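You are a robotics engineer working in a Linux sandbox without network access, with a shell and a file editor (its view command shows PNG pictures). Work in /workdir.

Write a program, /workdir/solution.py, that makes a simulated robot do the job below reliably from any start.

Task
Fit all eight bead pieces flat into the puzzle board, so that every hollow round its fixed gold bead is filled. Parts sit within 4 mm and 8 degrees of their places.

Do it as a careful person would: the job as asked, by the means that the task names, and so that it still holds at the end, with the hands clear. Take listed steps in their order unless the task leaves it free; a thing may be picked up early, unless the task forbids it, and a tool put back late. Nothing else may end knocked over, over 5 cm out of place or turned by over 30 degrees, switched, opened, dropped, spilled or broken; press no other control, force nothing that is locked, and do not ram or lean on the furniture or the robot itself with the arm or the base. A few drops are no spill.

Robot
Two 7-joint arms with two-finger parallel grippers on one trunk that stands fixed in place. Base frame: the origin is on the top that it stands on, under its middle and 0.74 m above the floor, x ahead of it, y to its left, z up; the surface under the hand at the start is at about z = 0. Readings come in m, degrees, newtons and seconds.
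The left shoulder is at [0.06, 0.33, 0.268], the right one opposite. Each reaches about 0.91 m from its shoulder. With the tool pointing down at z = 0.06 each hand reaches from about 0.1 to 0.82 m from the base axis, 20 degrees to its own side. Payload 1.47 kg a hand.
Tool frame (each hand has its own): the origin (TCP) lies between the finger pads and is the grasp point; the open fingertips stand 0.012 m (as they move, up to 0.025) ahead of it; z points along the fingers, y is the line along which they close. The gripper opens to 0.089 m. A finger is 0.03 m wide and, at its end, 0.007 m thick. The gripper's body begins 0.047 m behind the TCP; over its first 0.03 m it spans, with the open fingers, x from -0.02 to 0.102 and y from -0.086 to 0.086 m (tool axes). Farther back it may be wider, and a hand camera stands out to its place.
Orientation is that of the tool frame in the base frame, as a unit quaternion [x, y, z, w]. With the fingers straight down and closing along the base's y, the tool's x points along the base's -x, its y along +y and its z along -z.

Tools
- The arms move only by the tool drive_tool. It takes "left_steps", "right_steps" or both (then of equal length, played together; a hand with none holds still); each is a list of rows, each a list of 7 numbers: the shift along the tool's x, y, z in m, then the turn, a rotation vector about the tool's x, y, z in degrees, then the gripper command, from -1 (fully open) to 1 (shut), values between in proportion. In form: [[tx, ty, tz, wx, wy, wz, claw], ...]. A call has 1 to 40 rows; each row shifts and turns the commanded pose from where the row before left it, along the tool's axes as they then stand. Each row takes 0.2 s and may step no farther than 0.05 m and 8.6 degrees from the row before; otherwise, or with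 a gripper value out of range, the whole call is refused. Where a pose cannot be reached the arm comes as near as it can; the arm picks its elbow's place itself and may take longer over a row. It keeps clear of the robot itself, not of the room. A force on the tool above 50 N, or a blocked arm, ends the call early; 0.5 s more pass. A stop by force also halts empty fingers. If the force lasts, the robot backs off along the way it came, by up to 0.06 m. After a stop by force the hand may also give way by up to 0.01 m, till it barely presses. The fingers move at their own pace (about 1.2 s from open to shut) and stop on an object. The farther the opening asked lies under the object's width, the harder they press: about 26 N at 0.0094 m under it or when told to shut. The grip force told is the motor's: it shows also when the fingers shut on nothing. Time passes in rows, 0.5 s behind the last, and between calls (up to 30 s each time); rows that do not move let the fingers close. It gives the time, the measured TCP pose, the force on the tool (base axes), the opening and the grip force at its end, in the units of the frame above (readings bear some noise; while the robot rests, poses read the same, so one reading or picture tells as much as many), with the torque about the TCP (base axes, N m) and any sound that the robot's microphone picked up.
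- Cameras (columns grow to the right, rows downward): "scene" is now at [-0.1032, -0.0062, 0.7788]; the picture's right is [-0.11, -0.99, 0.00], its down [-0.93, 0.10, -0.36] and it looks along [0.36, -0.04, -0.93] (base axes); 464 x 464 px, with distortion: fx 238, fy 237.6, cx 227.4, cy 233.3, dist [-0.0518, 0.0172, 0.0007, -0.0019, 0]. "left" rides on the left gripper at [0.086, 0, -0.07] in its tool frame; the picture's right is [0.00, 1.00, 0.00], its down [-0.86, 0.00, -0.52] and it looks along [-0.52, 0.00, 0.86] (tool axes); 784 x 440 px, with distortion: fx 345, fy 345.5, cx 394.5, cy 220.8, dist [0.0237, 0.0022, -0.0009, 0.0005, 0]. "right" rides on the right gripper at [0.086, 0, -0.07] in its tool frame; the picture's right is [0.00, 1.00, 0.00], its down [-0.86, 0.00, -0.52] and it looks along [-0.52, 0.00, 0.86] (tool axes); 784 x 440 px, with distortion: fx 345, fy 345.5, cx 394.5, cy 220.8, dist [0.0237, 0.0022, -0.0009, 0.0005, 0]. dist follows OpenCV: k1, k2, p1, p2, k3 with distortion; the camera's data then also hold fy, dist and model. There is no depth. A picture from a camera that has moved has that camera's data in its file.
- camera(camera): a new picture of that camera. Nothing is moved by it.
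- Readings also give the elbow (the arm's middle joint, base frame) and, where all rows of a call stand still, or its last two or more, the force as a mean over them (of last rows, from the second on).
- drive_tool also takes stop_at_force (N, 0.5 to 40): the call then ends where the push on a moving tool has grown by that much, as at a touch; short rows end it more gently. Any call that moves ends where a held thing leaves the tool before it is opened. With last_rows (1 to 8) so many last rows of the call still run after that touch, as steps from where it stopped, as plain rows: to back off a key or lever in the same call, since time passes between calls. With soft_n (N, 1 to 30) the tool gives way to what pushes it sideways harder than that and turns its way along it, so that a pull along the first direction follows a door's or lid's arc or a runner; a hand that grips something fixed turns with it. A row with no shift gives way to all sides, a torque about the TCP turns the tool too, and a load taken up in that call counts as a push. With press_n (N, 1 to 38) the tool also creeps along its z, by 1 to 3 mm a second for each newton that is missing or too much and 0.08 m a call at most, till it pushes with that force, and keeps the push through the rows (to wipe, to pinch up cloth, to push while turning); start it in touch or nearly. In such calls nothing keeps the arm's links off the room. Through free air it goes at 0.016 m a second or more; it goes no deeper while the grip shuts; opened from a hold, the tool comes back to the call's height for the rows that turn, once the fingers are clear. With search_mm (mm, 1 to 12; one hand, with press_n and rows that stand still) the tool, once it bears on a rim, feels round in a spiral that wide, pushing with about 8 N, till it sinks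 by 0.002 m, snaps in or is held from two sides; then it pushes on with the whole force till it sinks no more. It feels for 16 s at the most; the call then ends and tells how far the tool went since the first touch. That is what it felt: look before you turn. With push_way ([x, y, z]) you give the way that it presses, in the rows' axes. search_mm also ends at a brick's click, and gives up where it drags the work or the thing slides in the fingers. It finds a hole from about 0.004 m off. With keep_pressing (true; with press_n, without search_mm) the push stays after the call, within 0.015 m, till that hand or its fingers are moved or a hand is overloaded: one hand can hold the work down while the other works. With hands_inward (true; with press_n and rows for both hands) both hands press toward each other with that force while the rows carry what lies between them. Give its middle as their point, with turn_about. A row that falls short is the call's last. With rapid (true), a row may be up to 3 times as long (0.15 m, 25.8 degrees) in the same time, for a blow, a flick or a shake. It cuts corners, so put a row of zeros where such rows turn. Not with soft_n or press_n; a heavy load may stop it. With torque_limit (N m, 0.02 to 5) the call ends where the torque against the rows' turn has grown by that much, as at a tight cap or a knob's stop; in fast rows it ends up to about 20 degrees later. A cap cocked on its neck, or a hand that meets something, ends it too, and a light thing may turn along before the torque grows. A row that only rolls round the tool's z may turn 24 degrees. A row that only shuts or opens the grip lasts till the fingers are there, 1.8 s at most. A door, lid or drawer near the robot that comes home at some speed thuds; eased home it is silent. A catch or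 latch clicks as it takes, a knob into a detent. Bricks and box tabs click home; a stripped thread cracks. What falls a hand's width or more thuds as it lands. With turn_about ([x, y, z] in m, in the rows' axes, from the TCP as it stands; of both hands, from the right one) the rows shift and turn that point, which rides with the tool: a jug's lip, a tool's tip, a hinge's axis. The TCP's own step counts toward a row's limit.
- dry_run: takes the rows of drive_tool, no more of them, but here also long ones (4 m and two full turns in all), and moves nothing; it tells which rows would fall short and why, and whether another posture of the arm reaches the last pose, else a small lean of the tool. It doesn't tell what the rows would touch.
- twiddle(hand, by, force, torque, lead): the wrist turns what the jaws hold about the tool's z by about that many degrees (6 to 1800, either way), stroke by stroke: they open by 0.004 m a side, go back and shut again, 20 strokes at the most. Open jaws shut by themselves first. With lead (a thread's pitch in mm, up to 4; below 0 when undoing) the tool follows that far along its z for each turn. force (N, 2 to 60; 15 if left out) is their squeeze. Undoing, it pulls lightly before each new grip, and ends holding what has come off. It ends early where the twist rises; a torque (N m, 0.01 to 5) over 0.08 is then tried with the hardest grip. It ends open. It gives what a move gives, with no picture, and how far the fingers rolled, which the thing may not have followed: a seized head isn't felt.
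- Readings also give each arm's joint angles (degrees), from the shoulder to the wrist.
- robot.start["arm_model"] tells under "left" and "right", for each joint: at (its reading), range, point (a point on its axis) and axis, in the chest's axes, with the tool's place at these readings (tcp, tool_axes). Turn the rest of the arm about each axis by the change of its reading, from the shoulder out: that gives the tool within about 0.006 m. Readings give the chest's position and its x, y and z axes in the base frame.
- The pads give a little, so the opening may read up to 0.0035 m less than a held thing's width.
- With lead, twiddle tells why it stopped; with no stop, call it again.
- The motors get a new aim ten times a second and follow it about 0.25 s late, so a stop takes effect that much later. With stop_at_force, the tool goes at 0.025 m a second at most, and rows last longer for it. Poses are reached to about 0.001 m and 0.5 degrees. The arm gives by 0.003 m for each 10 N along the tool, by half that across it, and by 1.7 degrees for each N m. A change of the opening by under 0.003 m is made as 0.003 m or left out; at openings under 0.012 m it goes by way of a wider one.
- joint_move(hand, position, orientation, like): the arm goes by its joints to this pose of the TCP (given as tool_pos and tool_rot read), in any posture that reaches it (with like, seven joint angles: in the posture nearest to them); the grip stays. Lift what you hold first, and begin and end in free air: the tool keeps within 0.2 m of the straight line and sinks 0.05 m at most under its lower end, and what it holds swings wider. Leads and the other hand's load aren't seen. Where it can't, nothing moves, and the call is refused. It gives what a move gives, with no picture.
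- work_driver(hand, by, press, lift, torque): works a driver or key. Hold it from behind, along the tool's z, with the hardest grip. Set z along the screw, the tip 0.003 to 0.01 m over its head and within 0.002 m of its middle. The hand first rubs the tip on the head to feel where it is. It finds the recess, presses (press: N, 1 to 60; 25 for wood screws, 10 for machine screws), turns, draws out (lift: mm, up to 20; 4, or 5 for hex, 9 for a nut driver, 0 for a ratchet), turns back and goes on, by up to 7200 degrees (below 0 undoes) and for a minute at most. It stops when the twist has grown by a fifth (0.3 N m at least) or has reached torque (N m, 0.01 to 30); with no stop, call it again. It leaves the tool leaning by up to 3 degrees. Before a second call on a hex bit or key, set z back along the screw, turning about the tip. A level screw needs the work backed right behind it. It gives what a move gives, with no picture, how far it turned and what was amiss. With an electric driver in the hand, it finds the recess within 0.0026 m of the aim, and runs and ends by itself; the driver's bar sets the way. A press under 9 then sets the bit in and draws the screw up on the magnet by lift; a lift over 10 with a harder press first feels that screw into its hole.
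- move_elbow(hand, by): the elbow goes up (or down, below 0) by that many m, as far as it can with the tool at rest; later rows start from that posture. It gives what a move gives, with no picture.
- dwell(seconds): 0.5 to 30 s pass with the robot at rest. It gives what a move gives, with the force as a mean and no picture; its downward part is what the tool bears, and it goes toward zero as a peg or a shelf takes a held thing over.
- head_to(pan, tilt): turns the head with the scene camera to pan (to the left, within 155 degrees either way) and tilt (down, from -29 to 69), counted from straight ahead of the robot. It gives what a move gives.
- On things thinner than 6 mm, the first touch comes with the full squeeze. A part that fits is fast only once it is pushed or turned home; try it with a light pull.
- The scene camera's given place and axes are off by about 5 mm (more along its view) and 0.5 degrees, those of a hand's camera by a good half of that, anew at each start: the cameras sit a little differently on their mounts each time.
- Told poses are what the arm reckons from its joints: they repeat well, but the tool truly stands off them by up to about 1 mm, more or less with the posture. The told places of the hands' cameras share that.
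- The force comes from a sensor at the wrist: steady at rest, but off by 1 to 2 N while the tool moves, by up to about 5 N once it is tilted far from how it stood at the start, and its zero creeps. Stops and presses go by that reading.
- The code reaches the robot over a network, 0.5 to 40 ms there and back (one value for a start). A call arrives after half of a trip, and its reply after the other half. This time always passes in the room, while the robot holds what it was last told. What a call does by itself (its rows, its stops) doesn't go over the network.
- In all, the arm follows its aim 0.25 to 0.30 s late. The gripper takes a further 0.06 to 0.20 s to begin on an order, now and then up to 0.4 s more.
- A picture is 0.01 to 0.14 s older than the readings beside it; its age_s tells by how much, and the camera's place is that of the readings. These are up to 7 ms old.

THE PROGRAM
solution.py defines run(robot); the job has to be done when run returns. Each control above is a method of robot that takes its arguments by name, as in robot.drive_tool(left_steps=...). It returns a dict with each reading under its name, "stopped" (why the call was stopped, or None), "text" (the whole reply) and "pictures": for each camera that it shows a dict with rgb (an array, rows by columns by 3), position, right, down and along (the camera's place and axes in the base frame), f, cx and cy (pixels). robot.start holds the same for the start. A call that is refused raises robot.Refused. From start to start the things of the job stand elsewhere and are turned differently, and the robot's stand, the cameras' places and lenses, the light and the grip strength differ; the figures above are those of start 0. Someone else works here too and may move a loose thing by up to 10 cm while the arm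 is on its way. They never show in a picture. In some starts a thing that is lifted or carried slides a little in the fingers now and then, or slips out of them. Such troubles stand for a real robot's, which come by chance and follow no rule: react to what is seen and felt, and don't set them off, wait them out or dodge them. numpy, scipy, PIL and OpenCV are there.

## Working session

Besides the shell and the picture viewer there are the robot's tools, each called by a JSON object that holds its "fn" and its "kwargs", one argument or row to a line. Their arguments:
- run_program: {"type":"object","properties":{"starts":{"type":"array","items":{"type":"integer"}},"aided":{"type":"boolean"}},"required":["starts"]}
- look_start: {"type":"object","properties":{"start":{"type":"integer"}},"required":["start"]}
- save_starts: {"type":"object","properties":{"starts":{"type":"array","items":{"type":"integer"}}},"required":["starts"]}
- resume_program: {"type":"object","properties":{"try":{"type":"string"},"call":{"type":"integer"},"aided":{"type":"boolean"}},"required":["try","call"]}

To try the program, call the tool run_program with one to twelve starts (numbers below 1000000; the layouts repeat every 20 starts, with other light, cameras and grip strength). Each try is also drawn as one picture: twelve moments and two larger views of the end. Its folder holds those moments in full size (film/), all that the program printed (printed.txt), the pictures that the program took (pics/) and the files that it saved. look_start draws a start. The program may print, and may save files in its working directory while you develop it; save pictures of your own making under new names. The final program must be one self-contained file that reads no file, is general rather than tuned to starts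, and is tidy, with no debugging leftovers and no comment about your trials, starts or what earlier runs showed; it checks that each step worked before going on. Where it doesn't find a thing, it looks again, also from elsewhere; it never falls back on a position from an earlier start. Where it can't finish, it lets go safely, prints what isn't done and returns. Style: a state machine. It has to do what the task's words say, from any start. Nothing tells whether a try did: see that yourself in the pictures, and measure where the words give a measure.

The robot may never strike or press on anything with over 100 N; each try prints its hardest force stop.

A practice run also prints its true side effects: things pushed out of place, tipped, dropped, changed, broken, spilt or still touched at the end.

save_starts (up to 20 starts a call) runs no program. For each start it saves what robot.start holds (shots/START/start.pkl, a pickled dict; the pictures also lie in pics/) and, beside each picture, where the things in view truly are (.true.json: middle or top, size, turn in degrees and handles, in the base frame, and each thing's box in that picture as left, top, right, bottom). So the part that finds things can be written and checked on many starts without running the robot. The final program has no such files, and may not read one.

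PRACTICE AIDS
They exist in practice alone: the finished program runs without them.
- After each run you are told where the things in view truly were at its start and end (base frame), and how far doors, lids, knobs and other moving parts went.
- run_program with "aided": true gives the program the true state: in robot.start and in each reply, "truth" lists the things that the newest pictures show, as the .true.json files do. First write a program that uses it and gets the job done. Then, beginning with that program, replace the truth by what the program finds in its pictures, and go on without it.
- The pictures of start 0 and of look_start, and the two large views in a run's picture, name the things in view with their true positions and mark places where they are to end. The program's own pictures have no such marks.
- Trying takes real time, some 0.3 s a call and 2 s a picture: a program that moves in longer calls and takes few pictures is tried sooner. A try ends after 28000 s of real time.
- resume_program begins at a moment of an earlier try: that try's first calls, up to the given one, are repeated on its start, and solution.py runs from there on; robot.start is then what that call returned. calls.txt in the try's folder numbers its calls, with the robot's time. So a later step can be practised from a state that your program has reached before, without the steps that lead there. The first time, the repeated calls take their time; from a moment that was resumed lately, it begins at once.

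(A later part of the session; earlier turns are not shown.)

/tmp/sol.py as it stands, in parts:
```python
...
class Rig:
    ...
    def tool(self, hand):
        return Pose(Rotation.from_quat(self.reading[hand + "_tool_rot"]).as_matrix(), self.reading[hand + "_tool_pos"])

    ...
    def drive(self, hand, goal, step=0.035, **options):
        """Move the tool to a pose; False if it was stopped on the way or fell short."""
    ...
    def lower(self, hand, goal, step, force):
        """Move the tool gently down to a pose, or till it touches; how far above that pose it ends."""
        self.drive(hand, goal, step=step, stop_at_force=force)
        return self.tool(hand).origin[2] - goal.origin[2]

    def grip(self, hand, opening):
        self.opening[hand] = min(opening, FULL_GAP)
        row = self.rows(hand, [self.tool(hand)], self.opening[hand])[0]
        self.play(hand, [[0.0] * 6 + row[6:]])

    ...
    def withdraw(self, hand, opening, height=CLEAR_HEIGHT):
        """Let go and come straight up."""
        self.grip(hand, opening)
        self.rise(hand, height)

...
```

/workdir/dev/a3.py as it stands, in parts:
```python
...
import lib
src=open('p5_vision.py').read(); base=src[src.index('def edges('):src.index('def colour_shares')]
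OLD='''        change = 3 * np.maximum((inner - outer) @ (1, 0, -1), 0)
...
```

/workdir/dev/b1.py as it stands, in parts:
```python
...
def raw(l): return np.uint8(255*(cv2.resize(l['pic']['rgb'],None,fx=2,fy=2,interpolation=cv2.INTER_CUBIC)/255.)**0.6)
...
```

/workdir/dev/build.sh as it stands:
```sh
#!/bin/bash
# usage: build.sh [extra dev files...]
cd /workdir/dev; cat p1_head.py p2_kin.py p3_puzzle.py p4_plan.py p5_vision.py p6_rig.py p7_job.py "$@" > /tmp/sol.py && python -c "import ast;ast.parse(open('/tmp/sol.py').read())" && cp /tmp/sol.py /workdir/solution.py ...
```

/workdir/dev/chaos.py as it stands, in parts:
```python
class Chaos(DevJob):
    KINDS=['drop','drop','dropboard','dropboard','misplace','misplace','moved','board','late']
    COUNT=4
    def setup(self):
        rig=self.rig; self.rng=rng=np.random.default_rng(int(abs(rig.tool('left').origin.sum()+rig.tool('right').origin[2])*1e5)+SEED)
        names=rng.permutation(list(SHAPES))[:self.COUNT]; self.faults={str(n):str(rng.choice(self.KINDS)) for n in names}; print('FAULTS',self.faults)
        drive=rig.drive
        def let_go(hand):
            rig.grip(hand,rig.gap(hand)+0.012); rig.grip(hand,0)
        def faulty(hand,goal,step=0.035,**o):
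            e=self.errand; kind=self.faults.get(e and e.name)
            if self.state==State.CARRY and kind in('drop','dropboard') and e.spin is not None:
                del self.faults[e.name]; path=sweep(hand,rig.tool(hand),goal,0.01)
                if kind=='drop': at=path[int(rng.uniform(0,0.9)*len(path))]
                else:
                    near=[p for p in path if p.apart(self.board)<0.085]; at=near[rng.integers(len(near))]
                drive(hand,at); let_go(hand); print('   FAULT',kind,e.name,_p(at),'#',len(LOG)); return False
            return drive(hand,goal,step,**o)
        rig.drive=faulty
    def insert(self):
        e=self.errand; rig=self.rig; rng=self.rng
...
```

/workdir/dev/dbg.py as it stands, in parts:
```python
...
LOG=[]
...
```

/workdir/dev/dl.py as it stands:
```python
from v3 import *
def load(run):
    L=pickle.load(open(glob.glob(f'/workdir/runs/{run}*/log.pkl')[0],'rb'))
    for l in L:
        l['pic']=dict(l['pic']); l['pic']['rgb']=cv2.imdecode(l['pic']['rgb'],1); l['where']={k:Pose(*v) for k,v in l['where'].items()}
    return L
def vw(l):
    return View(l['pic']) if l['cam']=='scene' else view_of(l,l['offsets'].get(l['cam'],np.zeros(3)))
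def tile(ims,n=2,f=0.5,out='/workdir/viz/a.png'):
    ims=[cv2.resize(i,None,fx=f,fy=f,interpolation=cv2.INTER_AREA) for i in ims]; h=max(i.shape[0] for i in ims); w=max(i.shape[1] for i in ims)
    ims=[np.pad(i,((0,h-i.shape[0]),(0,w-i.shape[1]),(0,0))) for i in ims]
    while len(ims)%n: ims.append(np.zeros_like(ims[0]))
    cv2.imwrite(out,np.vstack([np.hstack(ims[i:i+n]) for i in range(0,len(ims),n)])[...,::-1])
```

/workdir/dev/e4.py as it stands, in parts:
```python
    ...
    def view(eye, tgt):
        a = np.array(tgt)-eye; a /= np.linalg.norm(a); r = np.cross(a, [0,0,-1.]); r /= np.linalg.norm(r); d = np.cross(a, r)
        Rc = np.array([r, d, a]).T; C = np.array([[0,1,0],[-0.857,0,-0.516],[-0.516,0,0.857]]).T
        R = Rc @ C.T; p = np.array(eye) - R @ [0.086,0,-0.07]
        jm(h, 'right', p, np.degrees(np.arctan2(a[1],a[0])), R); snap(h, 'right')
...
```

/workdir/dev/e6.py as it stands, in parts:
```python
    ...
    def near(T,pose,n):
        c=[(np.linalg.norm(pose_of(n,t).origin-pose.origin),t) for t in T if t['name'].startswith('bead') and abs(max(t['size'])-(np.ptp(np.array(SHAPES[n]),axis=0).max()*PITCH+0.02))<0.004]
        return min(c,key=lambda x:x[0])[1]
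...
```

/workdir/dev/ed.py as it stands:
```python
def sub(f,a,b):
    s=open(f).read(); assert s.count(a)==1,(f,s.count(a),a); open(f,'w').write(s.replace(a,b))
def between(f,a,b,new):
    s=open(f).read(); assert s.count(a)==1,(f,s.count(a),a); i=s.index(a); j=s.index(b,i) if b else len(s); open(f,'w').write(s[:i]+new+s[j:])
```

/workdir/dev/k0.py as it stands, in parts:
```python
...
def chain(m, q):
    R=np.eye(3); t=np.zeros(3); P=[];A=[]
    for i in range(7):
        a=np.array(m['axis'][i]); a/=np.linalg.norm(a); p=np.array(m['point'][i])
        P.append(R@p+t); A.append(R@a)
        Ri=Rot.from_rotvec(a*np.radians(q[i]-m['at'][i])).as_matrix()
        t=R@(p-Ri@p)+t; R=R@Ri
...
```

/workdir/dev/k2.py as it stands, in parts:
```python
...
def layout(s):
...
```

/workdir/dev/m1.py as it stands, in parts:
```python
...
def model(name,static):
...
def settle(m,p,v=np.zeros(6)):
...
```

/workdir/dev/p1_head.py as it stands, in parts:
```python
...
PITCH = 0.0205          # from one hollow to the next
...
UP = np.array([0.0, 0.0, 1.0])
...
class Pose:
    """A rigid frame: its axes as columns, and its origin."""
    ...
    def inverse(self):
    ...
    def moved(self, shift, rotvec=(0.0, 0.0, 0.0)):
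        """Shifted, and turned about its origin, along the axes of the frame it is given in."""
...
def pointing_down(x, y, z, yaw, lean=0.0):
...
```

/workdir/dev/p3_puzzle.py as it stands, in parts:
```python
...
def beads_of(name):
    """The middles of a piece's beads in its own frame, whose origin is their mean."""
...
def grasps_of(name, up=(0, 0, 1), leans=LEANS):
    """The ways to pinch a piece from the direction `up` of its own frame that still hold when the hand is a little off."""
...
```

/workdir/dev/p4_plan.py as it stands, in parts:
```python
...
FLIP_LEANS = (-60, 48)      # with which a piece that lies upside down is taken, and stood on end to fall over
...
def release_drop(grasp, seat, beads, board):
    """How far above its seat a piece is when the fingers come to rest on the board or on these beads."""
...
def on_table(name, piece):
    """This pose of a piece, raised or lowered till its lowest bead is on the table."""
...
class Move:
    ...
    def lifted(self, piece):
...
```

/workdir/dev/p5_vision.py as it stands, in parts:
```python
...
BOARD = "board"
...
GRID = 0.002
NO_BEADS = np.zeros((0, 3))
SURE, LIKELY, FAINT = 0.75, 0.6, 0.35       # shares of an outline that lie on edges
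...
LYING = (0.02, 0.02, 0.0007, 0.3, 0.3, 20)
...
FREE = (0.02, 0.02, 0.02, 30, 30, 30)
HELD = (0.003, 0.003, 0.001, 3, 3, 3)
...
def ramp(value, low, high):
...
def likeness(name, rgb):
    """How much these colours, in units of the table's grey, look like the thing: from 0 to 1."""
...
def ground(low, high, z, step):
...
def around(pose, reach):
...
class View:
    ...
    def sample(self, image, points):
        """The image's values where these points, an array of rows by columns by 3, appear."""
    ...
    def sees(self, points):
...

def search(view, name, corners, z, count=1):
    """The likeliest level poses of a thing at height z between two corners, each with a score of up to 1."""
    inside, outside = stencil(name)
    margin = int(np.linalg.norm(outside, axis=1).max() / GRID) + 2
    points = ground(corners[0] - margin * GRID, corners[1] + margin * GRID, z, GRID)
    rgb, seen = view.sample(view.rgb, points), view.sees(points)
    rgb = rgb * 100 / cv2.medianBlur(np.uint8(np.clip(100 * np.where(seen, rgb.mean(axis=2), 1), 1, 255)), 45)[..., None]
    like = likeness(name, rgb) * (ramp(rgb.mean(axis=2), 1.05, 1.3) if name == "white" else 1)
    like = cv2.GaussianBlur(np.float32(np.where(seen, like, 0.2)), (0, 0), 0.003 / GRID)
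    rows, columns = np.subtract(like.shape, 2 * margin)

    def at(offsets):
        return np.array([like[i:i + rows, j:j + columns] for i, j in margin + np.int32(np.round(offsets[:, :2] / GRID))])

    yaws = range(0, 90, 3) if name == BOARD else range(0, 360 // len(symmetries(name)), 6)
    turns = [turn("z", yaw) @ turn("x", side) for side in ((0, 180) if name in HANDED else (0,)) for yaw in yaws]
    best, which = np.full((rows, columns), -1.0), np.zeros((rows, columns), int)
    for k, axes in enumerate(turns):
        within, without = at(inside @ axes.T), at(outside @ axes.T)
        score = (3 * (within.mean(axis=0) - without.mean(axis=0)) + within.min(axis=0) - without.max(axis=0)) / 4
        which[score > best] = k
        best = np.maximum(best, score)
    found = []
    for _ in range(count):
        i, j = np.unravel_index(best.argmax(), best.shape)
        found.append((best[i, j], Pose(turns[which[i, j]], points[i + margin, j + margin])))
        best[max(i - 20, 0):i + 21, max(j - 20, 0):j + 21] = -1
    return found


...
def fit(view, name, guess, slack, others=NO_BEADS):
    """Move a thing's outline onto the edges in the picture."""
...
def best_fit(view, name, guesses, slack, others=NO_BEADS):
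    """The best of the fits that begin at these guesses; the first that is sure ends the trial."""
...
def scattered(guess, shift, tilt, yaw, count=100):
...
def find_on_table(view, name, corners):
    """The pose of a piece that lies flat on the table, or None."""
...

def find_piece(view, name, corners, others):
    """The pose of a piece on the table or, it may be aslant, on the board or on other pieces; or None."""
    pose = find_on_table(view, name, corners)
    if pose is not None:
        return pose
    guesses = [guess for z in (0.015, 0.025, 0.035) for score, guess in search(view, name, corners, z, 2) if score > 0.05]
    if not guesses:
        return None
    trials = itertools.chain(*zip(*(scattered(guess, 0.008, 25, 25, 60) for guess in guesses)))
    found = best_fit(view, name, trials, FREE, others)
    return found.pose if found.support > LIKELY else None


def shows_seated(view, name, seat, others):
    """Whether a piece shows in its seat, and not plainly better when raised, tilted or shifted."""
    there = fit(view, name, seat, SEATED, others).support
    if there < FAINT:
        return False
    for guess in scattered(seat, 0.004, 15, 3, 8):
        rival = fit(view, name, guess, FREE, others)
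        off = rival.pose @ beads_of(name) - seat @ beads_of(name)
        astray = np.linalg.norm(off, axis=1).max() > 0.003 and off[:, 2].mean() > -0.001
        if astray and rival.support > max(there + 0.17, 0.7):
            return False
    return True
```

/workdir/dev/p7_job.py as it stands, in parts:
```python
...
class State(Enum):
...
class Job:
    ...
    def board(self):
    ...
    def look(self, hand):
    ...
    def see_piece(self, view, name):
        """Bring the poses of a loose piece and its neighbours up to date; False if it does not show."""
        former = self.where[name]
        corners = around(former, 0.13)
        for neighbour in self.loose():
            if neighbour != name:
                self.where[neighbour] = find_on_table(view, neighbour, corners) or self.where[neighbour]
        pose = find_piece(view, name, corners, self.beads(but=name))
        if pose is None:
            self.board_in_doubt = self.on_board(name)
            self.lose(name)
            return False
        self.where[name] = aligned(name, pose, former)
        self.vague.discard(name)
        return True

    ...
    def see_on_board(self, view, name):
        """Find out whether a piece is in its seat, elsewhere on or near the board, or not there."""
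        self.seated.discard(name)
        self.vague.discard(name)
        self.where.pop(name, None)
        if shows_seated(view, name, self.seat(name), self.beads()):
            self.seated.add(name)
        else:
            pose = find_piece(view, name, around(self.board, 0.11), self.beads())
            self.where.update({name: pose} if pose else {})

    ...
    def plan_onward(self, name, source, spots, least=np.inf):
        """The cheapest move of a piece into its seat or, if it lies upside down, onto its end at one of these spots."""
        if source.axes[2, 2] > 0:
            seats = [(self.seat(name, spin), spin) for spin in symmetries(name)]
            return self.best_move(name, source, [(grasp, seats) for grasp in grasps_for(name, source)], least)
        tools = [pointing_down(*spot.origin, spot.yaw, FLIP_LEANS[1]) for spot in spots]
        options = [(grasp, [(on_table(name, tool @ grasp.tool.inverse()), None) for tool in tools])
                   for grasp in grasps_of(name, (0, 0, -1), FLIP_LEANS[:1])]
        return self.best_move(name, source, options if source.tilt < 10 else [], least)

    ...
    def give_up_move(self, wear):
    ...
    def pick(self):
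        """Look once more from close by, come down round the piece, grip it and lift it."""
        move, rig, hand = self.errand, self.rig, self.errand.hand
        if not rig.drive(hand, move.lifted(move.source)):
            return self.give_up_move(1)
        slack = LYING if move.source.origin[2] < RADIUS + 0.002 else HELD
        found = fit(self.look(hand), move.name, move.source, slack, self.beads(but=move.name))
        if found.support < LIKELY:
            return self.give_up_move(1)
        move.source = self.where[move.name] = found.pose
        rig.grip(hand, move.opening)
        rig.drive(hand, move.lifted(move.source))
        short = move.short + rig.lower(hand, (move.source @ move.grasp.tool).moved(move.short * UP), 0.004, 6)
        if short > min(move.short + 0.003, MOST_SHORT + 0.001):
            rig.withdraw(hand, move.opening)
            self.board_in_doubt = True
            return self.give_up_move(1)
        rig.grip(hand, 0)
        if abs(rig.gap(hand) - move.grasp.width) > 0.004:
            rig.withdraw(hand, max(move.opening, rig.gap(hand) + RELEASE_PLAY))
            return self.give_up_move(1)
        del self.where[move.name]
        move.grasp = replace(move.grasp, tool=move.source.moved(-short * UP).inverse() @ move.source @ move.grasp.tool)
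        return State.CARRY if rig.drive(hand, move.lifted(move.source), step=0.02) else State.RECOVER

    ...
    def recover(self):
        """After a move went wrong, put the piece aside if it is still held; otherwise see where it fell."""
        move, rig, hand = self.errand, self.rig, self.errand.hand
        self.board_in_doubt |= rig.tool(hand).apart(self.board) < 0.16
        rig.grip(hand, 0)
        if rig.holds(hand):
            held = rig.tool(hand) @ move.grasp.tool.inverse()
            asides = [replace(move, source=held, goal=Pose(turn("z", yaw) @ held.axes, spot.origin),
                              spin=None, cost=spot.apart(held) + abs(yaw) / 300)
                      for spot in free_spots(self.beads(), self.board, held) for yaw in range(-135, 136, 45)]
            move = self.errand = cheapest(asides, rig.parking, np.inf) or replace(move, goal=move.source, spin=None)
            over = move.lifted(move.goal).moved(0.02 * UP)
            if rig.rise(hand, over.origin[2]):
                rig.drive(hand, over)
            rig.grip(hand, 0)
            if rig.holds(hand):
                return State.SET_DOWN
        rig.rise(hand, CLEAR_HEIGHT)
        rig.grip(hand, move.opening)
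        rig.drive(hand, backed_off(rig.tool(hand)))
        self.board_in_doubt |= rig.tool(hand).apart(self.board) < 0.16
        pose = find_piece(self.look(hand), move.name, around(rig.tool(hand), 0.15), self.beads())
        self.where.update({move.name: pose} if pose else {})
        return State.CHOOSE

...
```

```bash
cd /workdir/dev; python - <<'E'
from ed import *
sub('p5_vision.py','''def search(view, name, corners, z, count=1):
''','''def colour_map(view, name, points):
    """How much the ground at these points looks like the thing, whether in light or in shade."""
    rgb, seen = view.sample(view.rgb, points), view.sees(points)
    rgb = rgb * 100 / cv2.medianBlur(np.uint8(np.clip(100 * np.where(seen, rgb.mean(axis=2), 1), 1, 255)), 45)[..., None]
    like = likeness(name, rgb) * (ramp(rgb.mean(axis=2), 1.05, 1.3) if name == "white" else 1)
    return cv2.GaussianBlur(np.float32(np.where(seen, like, 0.2)), (0, 0), 0.003 / GRID)


def search(view, name, corners, z, count=1):
''')
between('p5_vision.py','''    rgb, seen = view.sample(view.rgb, points), view.sees(points)
    rgb = rgb * 100 / cv2.medianBlur(np.uint8(np.clip(100 * np.where(seen, rgb.mean(axis=2), 1), 1, 255)), 45)[..., None]
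    like = likeness(name, rgb) * (ramp(rgb.mean(axis=2), 1.05, 1.3) if name == "white" else 1)
    like = cv2''','''    rows, columns = np''','''    like = colour_map(view, name, points)
''')
between('p5_vision.py','def find_piece(','def shows_seated(','''def tumbled(view, name, near, count=25):
    """The poses of a piece, turned any way, that best cover the patch of its colour near a spot."""
    points = ground(*around(near, 0.05), near.origin[2], GRID)
    patch = points[::2, ::2][colour_map(view, name, points)[::2, ::2] > 0.45]
    if not 10 < len(patch) < 250:
        return []
    patch, camera = view.rays(patch)[0], view.camera.origin
    turns = Rotation.from_quat(np.random.default_rng(0).normal(size=(4000, 4))).as_matrix()
    turns = turns if name in HANDED else turns[turns[:, 2, 2] > 0]
    beads = beads_of(name) @ turns.transpose(0, 2, 1)
    middle = patch.mean(axis=0)
    origins = camera + np.outer(SEAT - beads[..., 2].min(axis=1) - camera[2], middle / middle[2])
    rays, reach = view.rays(beads + origins[:, None])
    off = reach * np.sqrt(np.maximum(1 - (rays @ patch.T) ** 2, 0))
    misfit = np.clip(off.min(axis=1) - 0.7 * RADIUS, 0, RADIUS).mean(axis=1) + off.min(axis=2).mean(axis=1) / 2
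    return [Pose(turns[k], origins[k]) for k in misfit.argsort()[:count]]


def unsunk(view, name, pose, board):
    """A fitted pose, drawn toward the camera by as much as its beads seem sunk into the board or the table."""
    beads, ray = pose @ beads_of(name), view.rays(pose.origin)[0]
    floor = np.where(np.abs(board.inverse() @ beads)[:, :2].max(axis=1) < BOARD_HALF, SEAT, RADIUS)
    return pose.moved(ray / ray[2] * max(0.0, (floor - beads[:, 2]).max()))


def find_piece(view, name, corners, others, board):
    """The pose of a piece on the table or, it may be aslant, on the board or on other pieces; or None."""
    pose = find_on_table(view, name, corners)
    if pose is not None:
        return pose
    hints = [hint for z in (0.015, 0.025, 0.035) for hint in search(view, name, corners, z, 2) if hint[0] > 0.05]
    if not hints:
        return None
    guesses = [guess for _, guess in sorted(hints, key=lambda hint: -hint[0])]
    found = max((fit(view, name, guess, FREE, others) for guess in guesses + tumbled(view, name, guesses[0])),
                key=lambda found: found.support)
    if found.support < SURE:
        trials = itertools.chain(*zip(*(scattered(guess, 0.008, 25, 25, 40) for guess in [found.pose] + guesses)))
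        found = best_fit(view, name, trials, FREE, others)
    return unsunk(view, name, found.pose, board) if found.support > LIKELY else None


''')
sub('p7_job.py','find_piece(view, name, corners, self.beads(but=name))','find_piece(view, name, corners, self.beads(but=name), self.board)')
sub('p7_job.py','find_piece(view, name, around(self.board, 0.11), self.beads())','find_piece(view, name, around(self.board, 0.11), self.beads(), self.board)')
sub('p7_job.py','around(rig.tool(hand), 0.15), self.beads())','around(rig.tool(hand), 0.15), self.beads(), self.board)')
between('p7_job.py','''        slack = LYING if move.source''','''        rig.grip(hand, 0)
        if abs(rig.gap''','''        view, lying = self.look(hand), move.source.origin[2] < RADIUS + 0.002
        found = fit(view, move.name, move.source, LYING if lying else HELD, self.beads(but=move.name))
        if found.support < LIKELY:
            return self.give_up_move(1)
        move.source = self.where[move.name] = found.pose if lying else unsunk(view, move.name, found.pose, self.board)
        rig.grip(hand, move.opening)
        rig.drive(hand, move.lifted(move.source))
        home = (move.source @ move.grasp.tool).moved(move.short * UP)
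        short = move.short + rig.lower(hand, home, 0.004 if lying else 0.002, 5)
        if short > min(move.short + 0.004, MOST_SHORT + 0.001):
            rig.withdraw(hand, move.opening)
            self.board_in_doubt = True
            return self.give_up_move(1)
        if rig.reading["stopped"]:
            rig.drive(hand, rig.tool(hand).moved(0.0007 * UP))
''')
E
cat > m3.py <<'E'
"""paint fallen pieces into real pictures of the board, and find them"""
from b1 import *
gold,order,F=pickle.load(open('/tmp/falls.pkl','rb')); L=load('016_start303'); rng=np.random.default_rng(0)
COL=dict(red=(.9,.08,.08),orange=(1.5,.55,.08),blue=(.12,.35,1.1),green=(.3,.9,.12),white=(1.5,1.5,1.5),purple=(.45,.12,.85),pink=(1.4,.35,.75),black=(.12,.12,.12))
def paint(v,name,pose):
    h,w=v.rgb.shape[:2]; uv=np.stack(np.meshgrid(np.arange(w),np.arange(h)),-1).reshape(-1,1,2).astype(np.float32)
    K=np.array([[v.focus[0],0,v.middle[0]],[0,v.focus[1],v.middle[1]],[0,0,1]]); d=np.c_[cv2.undistortPoints(uv,K,np.array(v.distortion))[:,0],np.ones(h*w)]@v.camera.axes.T; d/=np.linalg.norm(d,axis=1,keepdims=True)
    best=np.full(h*w,9.); im=v.rgb.reshape(-1,3).copy()
    for b in pose@beads_of(name):
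        c=b-v.camera.origin; a=d@c; q=RADIUS**2-(c@c-a*a); t=a-np.sqrt(np.maximum(q,0)); m=(q>0)&(t<best); best[m]=t[m]
        n=(d[m]*t[m,None]-c)/RADIUS; im[m]=np.outer(0.55+0.4*n[:,2]+0.1*n[:,0],COL[name])
    im=im.reshape(h,w,3); a=cv2.GaussianBlur(np.float32(best.reshape(h,w)<9),(0,0),2)[...,None]>0.02; v.rgb=np.where(a,cv2.GaussianBlur(im,(0,0),1.0),v.rgb)
l=L[4]; B=L[5]['where'][BOARD]; R=[]
for i,(k,n,ax,o) in list(enumerate(F))[int(sys.argv[1])::2]:
    q=Pose(ax,o)
    if q.tilt<30 or np.abs(o[:2]).max()>0.09: continue
    v=vw(l); P=B@q; paint(v,n,P); t=time.time(); f=find_piece(v,n,around(B,0.11),NO_BEADS,B)
    e=None if f is None else round(cdist(f@beads_of(n),P@beads_of(n)).min(1).max()*1e3,1); R.append((n,round(q.tilt),e if e is None else float(e),round(time.time()-t,1)))
print(len(R),np.percentile([r[3] for r in R],[50,100]),np.percentile([r[2] or 99 for r in R],[50,75]),[r for r in R if r[2] is None or r[2]>4])
E
python m3.py 0 & python m3.py 1; wait
```

```text
31 [2.3 3.1] [0.3 1. ] []
50 [2.3 4.4] [0.3   0.675] [('green', 59, 20.5, 3.9), ('white', 49, 21.3, 3.6), ('white', 46, 25.1, 2.1)]
```

```bash
cd /workdir/dev; ./build.sh dbg.py; for s in 308 311 318; do tail -2 ../runs/016_start$s/calls.txt | cut -c1-200; done
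```

```text
1649 /workdir/solution.py
166 210.8 s camera
167 216.6 s joint_move
159 252.3 s joint_move
160 254.3 s joint_move
237 302.0 s joint_move
238 303.4 s joint_move
```

{"fn": "resume_program", "kwargs": {
  "try": "016_start318",
  "call": 238,
  "aided": true
}}

```text
start 318: the program ran to its end; ended at 462 s after 111 calls; force stops 0; side effects: none; picture: runs/017_start318/film.png
truly, at the start (base frame, m): puzzle board middle [0.315, 0.034, 0.015], turned 153.0 degrees; bead puzzle piece middle [0.113, 0.214, 0.01], turned 60.0 degrees; bead puzzle piece middle [0.297, -0.218, 0.01], turned -115.0 degrees; bead puzzle piece middle [0.537, 0.175, 0.01], turned -145.0 degrees; bead puzzle piece middle [0.471, -0.124, 0.01], turned 153.0 degrees; bead puzzle piece middle [0.515, -0.259, 0.01], turned -22.0 degrees; bead puzzle piece middle [0.407, 0.199, 0.01], turned -154.0 degrees; bead puzzle piece middle [0.288, 0.359, 0.01], turned -163.0 degrees; bead puzzle piece middle [0.527, 0.084, 0.01], turned 55.0 degrees
truly, at the end (base frame, m): puzzle board middle [0.314, 0.033, 0.015], turned 154.0 degrees; bead puzzle piece middle [0.328, -0.008, 0.02], turned 154.0 degrees; bead puzzle piece middle [0.269, 0.01, 0.02], turned 155.0 degrees; bead puzzle piece middle [0.337, 0.01, 0.02], turned 154.0 degrees; bead puzzle piece middle [0.283, 0.038, 0.02], turned 154.0 degrees; bead puzzle piece middle [0.31, 0.047, 0.02], turned 64.0 degrees; bead puzzle piece middle [0.369, 0.051, 0.02], turned 153.0 degrees; bead puzzle piece middle [0.342, 0.065, 0.02], turned 153.0 degrees; bead puzzle piece middle [0.296, 0.088, 0.02], turned 63.0 degrees
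  303s #0 SURVEY missing []
  305s #1 CALIBRATE l board p-90 (0,) [0.2 0.6 3.4]
  317s #4 INSPECT l board p-90 (0,) (0.3157 0.0314 0.0000 y63.7 t0.0) seated 6  
  320s #5 APPROACH l pink p-90 w41 f0.5 RELOC(0.4000 0.1400 0.0100 y-90.0 t0.0 FLIP) pi ca SET_DOWN
  348s #9 APPROACH l pink p-90 w20 f12.6 RELOC(0.3717 0.1503 0.0295 y180.0 t72.0) pi ca SET_DOWN
  378s #13 APPROACH l pink p-90 w40 f0.5  pi ca in ch ok
  399s #19 APPROACH l orange p-90 w20 f13.7 RELOC(0.3899 -0.0617 0.0279 y-175.3 t72.0) pi ca SET_DOWN
  431s #23 APPROACH l orange p-90 w20 f0.0  pi ca in ch ok
  453s #29 INSPECT l board p-90 (-30,) (0.3163 0.0313 0.0000 y63.6 t0.0) seated 8  
Done: all eight pieces are seated in the board.
  458s #30 FINISH end 462s ext 0.509
```

```bash
cd /workdir/dev; python - <<'E'
from b1 import *
L=load('017_start318'); tile([raw(L[k]) for k in (9,10,11,12,13,20,21,22,23)],3,0.36)
E
```

```text
(no output)
```

View /workdir/viz/a.png

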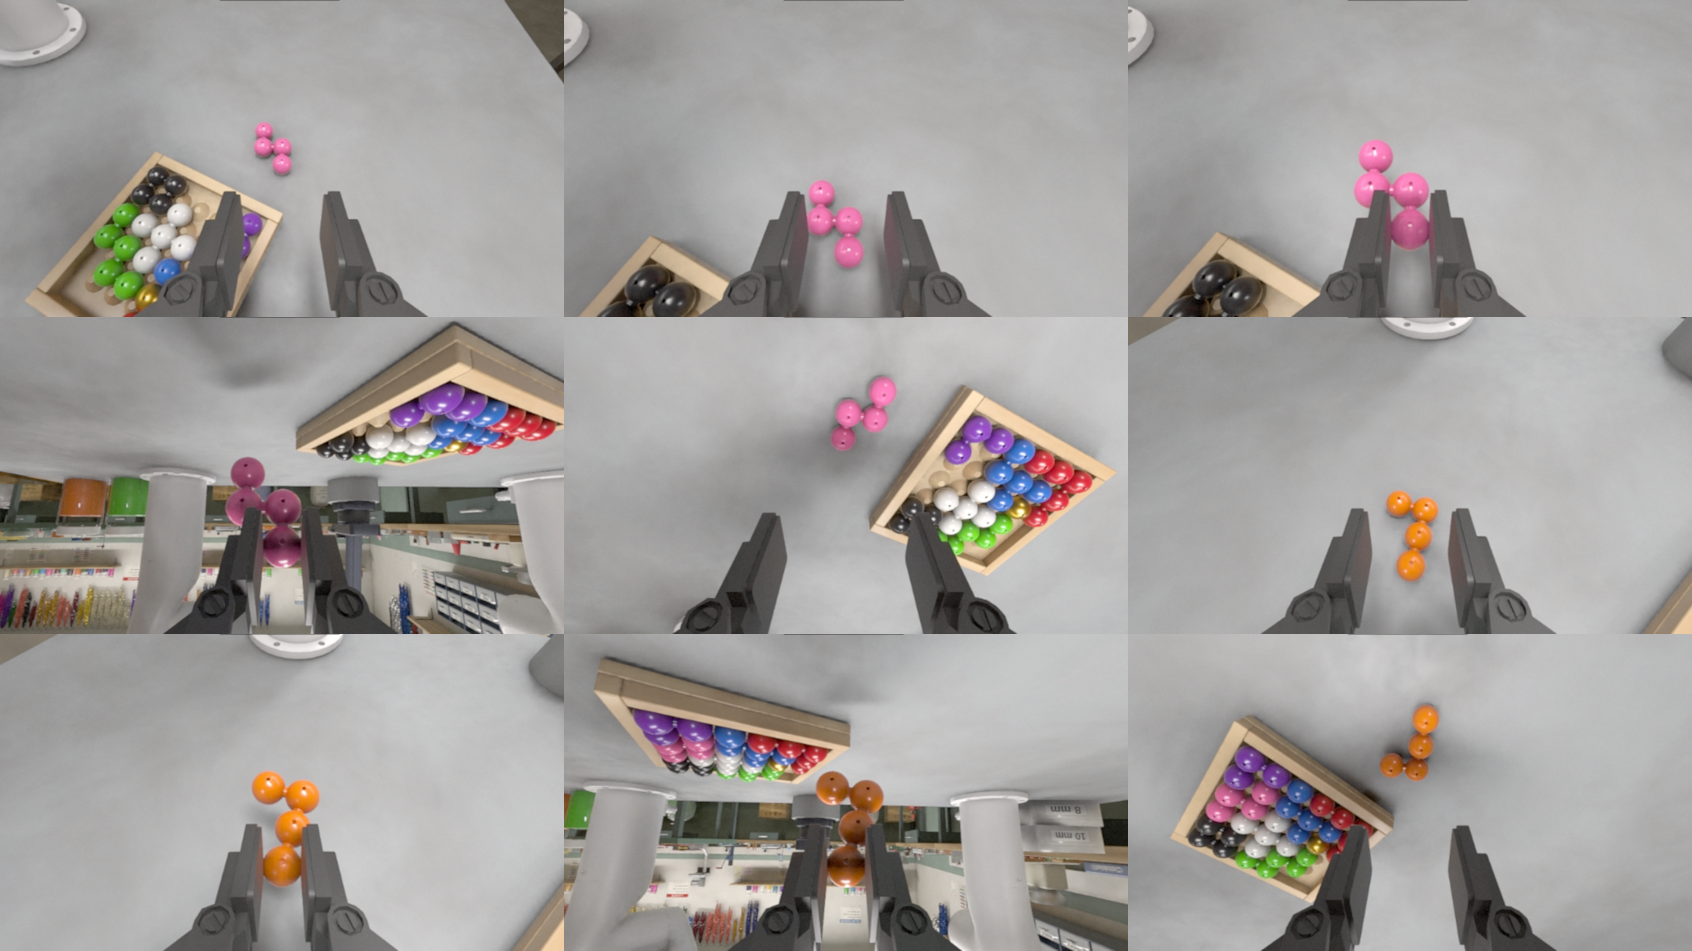

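{"fn": "resume_program", "kwargs": {
  "try": "016_start311",
  "call": 160,
  "aided": true
}}

```text
start 311: the program ran to its end; ended at 506 s after 168 calls; force stops 0; side effects: none; picture: runs/018_start311/film.png
truly, at the start (base frame, m): puzzle board middle [0.334, 0.022, 0.015], turned -178.0 degrees; bead puzzle piece middle [0.122, 0.114, 0.01], turned -4.0 degrees; bead puzzle piece middle [0.42, 0.304, 0.01], turned 42.0 degrees; bead puzzle piece middle [0.325, -0.125, 0.01], turned -82.0 degrees; bead puzzle piece middle [0.191, 0.282, 0.01], turned -62.0 degrees; bead puzzle piece middle [0.355, 0.189, 0.01], turned -145.0 degrees; bead puzzle piece middle [0.285, -0.274, 0.01], turned 65.0 degrees; bead puzzle piece middle [0.475, 0.134, 0.01], turned -107.0 degrees; bead puzzle piece middle [0.212, -0.042, 0.01], turned 54.0 degrees
truly, at the end (base frame, m): puzzle board middle [0.335, 0.022, 0.015], turned -178.0 degrees; bead puzzle piece middle [0.367, -0.007, 0.02], turned -177.0 degrees; bead puzzle piece middle [0.305, -0.02, 0.02], turned -180.0 degrees; bead puzzle piece middle [0.365, 0.013, 0.02], turned -177.0 degrees; bead puzzle piece middle [0.304, 0.011, 0.02], turned -179.0 degrees; bead puzzle piece middle [0.324, 0.032, 0.02], turned -178.0 degrees; bead puzzle piece middle [0.375, 0.065, 0.02], turned -177.0 degrees; bead puzzle piece middle [0.344, 0.063, 0.02], turned -178.0 degrees; bead puzzle piece middle [0.293, 0.062, 0.02], turned -89.0 degrees
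  254s #0 SURVEY missing []
  262s #2 CALIBRATE l board p-90 (0,) [ 5.4 -3.1 -7.6]
  275s #5 INSPECT l board p-90 (0,) (0.3362 0.0227 0.0000 y2.0 t0.0) seated 4 [('black', '(0.2933 0.0417 0.0203 y-86.7 t1.6)')] 
  277s #6 APPROACH l black p-90 w40 f0.0  pi ca in ch ok
  310s #12 APPROACH l orange p-90 w20 f0.0 RELOC(0.4400 0.1600 0.0100 y90.0 t0.0 FLIP) pi ca SET_DOWN
  339s #16 APPROACH l orange p-90 w40 f11.6 RELOC(0.4851 0.0860 0.0344 y-90.0 t72.0) pi ca SET_DOWN
  371s #20 APPROACH l orange p-90 w20 f0.0  (0.4531 0.0796 0.0099 y19.5 t0.0 FLIP)
  376s #21 APPROACH l orange p-90 w20 f13.7 RELOC(0.4783 0.0701 0.0279 y94.7 t72.0) pi ca SET_DOWN
  407s #25 APPROACH l orange p-90 w20 f0.0  pi ca in ch ok
  428s #31 CALIBRATE r green p-30 w40 f0.5  [ 0.3  2.4 -2.4]
  442s #34 APPROACH r green p-30 w40 f0.5  pi ca in ch ok
  470s #40 APPROACH r white p-30 w49 f1.0  pi ca in ch ok
  495s #46 INSPECT r board p-30 (0,) (0.3356 0.0217 0.0000 y1.9 t0.0) seated 8  
Done: all eight pieces are seated in the board.
  500s #47 FINISH end 506s ext 0.508
```

{"fn": "resume_program", "kwargs": {
  "try": "016_start308",
  "call": 167,
  "aided": true
}}

```text
start 308: the program ran to its end; ended at 338 s after 101 calls; force stops 0; side effects: none; picture: runs/019_start308/film.png
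truly, at the start (base frame, m): puzzle board middle [0.467, 0.045, 0.015], turned -124.0 degrees; bead puzzle piece middle [0.188, 0.06, 0.01], turned -117.0 degrees; bead puzzle piece middle [0.269, 0.255, 0.01], turned 86.0 degrees; bead puzzle piece middle [0.294, -0.141, 0.01], turned 27.0 degrees; bead puzzle piece middle [0.415, 0.308, 0.01], turned -162.0 degrees; bead puzzle piece middle [0.289, 0.094, 0.01], turned -115.0 degrees; bead puzzle piece middle [0.204, -0.07, 0.01], turned 166.0 degrees; bead puzzle piece middle [0.288, -0.333, 0.01], turned 124.0 degrees; bead puzzle piece middle [0.202, 0.145, 0.01], turned 172.0 degrees
truly, at the end (base frame, m): puzzle board middle [0.467, 0.045, 0.015], turned -124.0 degrees; bead puzzle piece middle [0.509, 0.054, 0.02], turned -124.0 degrees; bead puzzle piece middle [0.484, -0.003, 0.02], turned -124.0 degrees; bead puzzle piece middle [0.493, 0.065, 0.02], turned -124.0 degrees; bead puzzle piece middle [0.458, 0.014, 0.02], turned -124.0 degrees; bead puzzle piece middle [0.452, 0.042, 0.02], turned -124.0 degrees; bead puzzle piece middle [0.456, 0.103, 0.02], turned -124.0 degrees; bead puzzle piece middle [0.439, 0.078, 0.02], turned -124.0 degrees; bead puzzle piece middle [0.409, 0.034, 0.02], turned 146.0 degrees
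  217s #0 SURVEY missing []
  222s #2 CALIBRATE l board p-90 (0,) [-0.2  2.3 -3.9]
  232s #5 INSPECT l board p-90 (0,) (0.4661 0.0448 0.0000 y55.8 t0.0) seated 5 [('orange', '(0.4530 0.0329 0.0243 y-96.7 t3.2)')] 
  234s #6 APPROACH l orange p-90 w20 f4.3 RELOC(0.2800 -0.1000 0.0100 y-90.0 t0.0) pi ca SET_DOWN
  262s #10 APPROACH l orange p-90 w20 f0.0  pi ca in ch ok
  282s #16 APPROACH l green p-90 w41 f0.5  pi ca in ch ok
  307s #22 APPROACH l white p-90 w49 f1.0  pi ca in ch ok
  331s #28 INSPECT l board p-90 (-30,) (0.4657 0.0449 0.0000 y55.8 t0.0) seated 8  
Done: all eight pieces are seated in the board.
  335s #29 FINISH end 338s ext 0.506
```

```bash
cd /workdir/dev; cat > m4.py <<'E'
from m1 import *
rng=np.random.default_rng(0)
for n in HANDED:
    m=model(n,[]); seen=set()
    for g in grasps_of(n,(0,0,-1),(-60,)):
        p=on_table(n,pointing_down(0.5,0,0,0,48)@g.tool.inverse()); d=release_drop(g,p,np.array([[9,9,0.]]),Pose())
        k=(round(g.width*1e3),round(g.flaw,1))
        if d>0.002 or k in seen: continue
        seen.add(k); b=p@beads_of(n); foot=b[b[:,2]<0.0105]
        ok=sum(settle(m,on_table(n,p.moved(0,rng.normal(0,2,3))),np.r_[rng.normal(0,0.01,3),rng.normal(0,1,3)]).axes[2,2]>0 for _ in range(30))
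        print(n,k,'feet',len(foot),'com off',np.round((p.origin-foot.mean(0))*1e3),'ok',ok)
E
python m4.py;  python - <<'E'
from b1 import *
L=load('018_start311'); tile([raw(L[k]) for k in (17,18,19,20)],2,0.4)
for k in (17,18,19,20): print([(t['centre'],t['yaw'],t['tilt']) for t in L[k]['truth'] if t['size']==[0.061,0.041,0.02]][:1])
E
```

```text
orange (40, np.float64(11.6)) feet 1 com off [-8.  5. 24.] ok 30
orange (20, np.float64(13.2)) feet 1 com off [-5. -1. 15.] ok 30
orange (20, np.float64(13.6)) feet 2 com off [-5.  5. 15.] ok 30
orange (20, np.float64(13.7)) feet 1 com off [-6. 11. 18.] ok 30
orange (40, np.float64(15.0)) feet 1 com off [-7. 12. 22.] ok 30
orange (40, np.float64(15.5)) feet 1 com off [-8. -2. 25.] ok 30
blue (40, np.float64(11.8)) feet 1 com off [-8.  0. 23.] ok 30
blue (49, np.float64(12.0)) feet 1 com off [-8.  3. 25.] ok 30
blue (20, np.float64(12.6)) feet 1 com off [-6. -4. 19.] ok 30
blue (20, np.float64(13.3)) feet 1 com off [-5.  4. 15.] ok 30
blue (20, np.float64(13.4)) feet 2 com off [-5. 10. 16.] ok 30
blue (40, np.float64(16.0)) feet 1 com off [-7. -6. 23.] ok 30
blue (48, np.float64(16.2)) feet 1 com off [-8. -4. 25.] ok 30
blue (48, np.float64(16.5)) feet 1 com off [-8. 10. 23.] ok 30
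pink (20, np.float64(12.6)) feet 1 com off [-6. 10. 19.] ok 30
pink (20, np.float64(13.0)) feet 1 com off [-7.  5. 21.] ok 29
[]
[([0.445, 0.164, 0.06], -90.0, 180)]
[([0.482, 0.088, 0.079], -97.0, 71)]
[([0.459, 0.077, 0.01], -160.0, 180)]
```

View /workdir/viz/a.png

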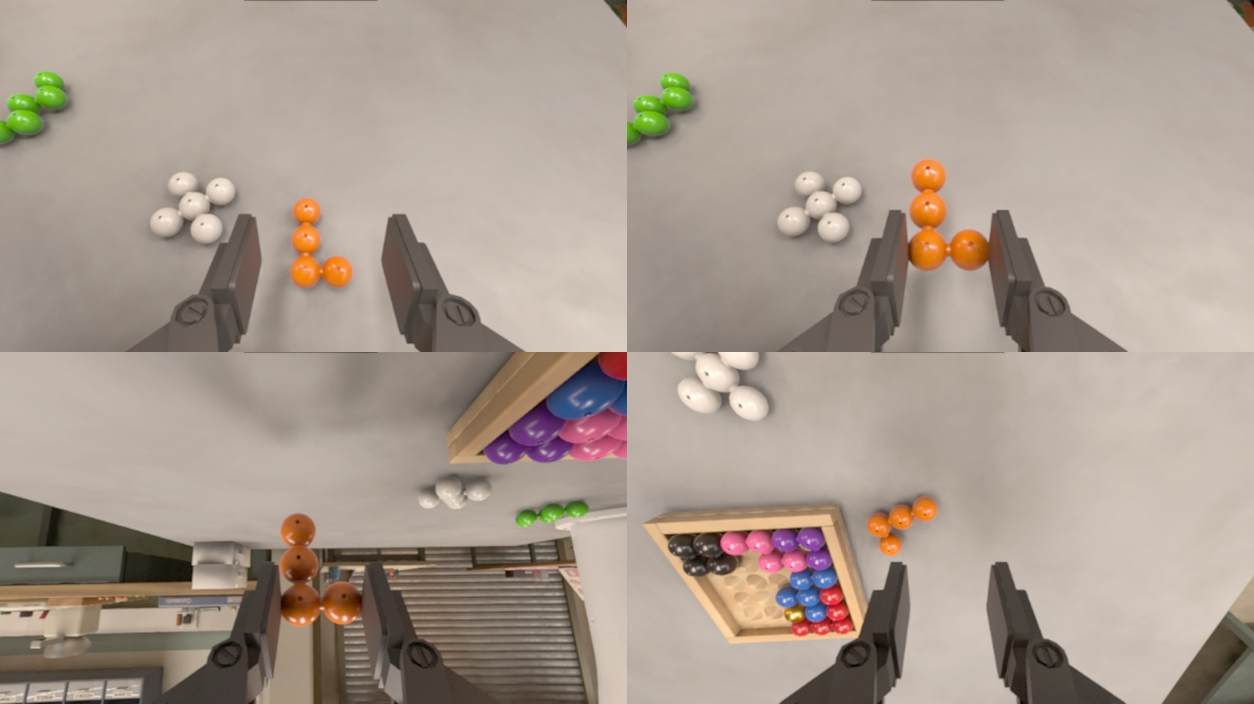

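```bash
cd /workdir/dev; python - <<'E'
from ed import *
sub('p7_job.py','''for grasp in grasps_of(name, (0, 0, -1), FLIP_LEANS[:1])]''','''for grasp in grasps_of(name, (0, 0, -1), FLIP_LEANS[:1]) if grasp.width < PITCH]''')
sub('chaos.py',"""KINDS=['drop','drop','dropboard','dropboard','misplace','misplace','moved','board','late']
    COUNT=4""","""KINDS=['drop','dropboard','dropboard','dropboard','misplace','slide','slide']
    COUNT=5""")
sub('chaos.py',"""at=near[rng.integers(len(near))]
""","""at=near[rng.integers(len(near))].moved(np.r_[rng.uniform(-.025,.025,2),0])
""")
sub('chaos.py',"""        rig.drive=faulty
""","""        rig.drive=faulty; lower=rig.lower
        def sliding(hand,goal,step,force):
            e=self.errand
            if self.state==State.PICK and self.faults.get(e.name)=='slide' and e.spin is not None and e.source.origin[2]<0.012:
                del self.faults[e.name]; tip=Pose(origin=(0,0,0.02)); dx,a=rng.uniform(-0.006,0.006),rng.uniform(-22,22)
                goal=goal@tip@Pose().moved((dx,0,0),(0,a,0))@tip.inverse(); drive(hand,goal.moved(0.03*UP)); print('   FAULT slide',e.name,round(dx*1e3),round(a),'#',len(LOG))
            return lower(hand,goal,step,force)
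        rig.lower=sliding
""")
E
./build.sh dbg.py chaos.py
```

```text
1706 /workdir/solution.py
```

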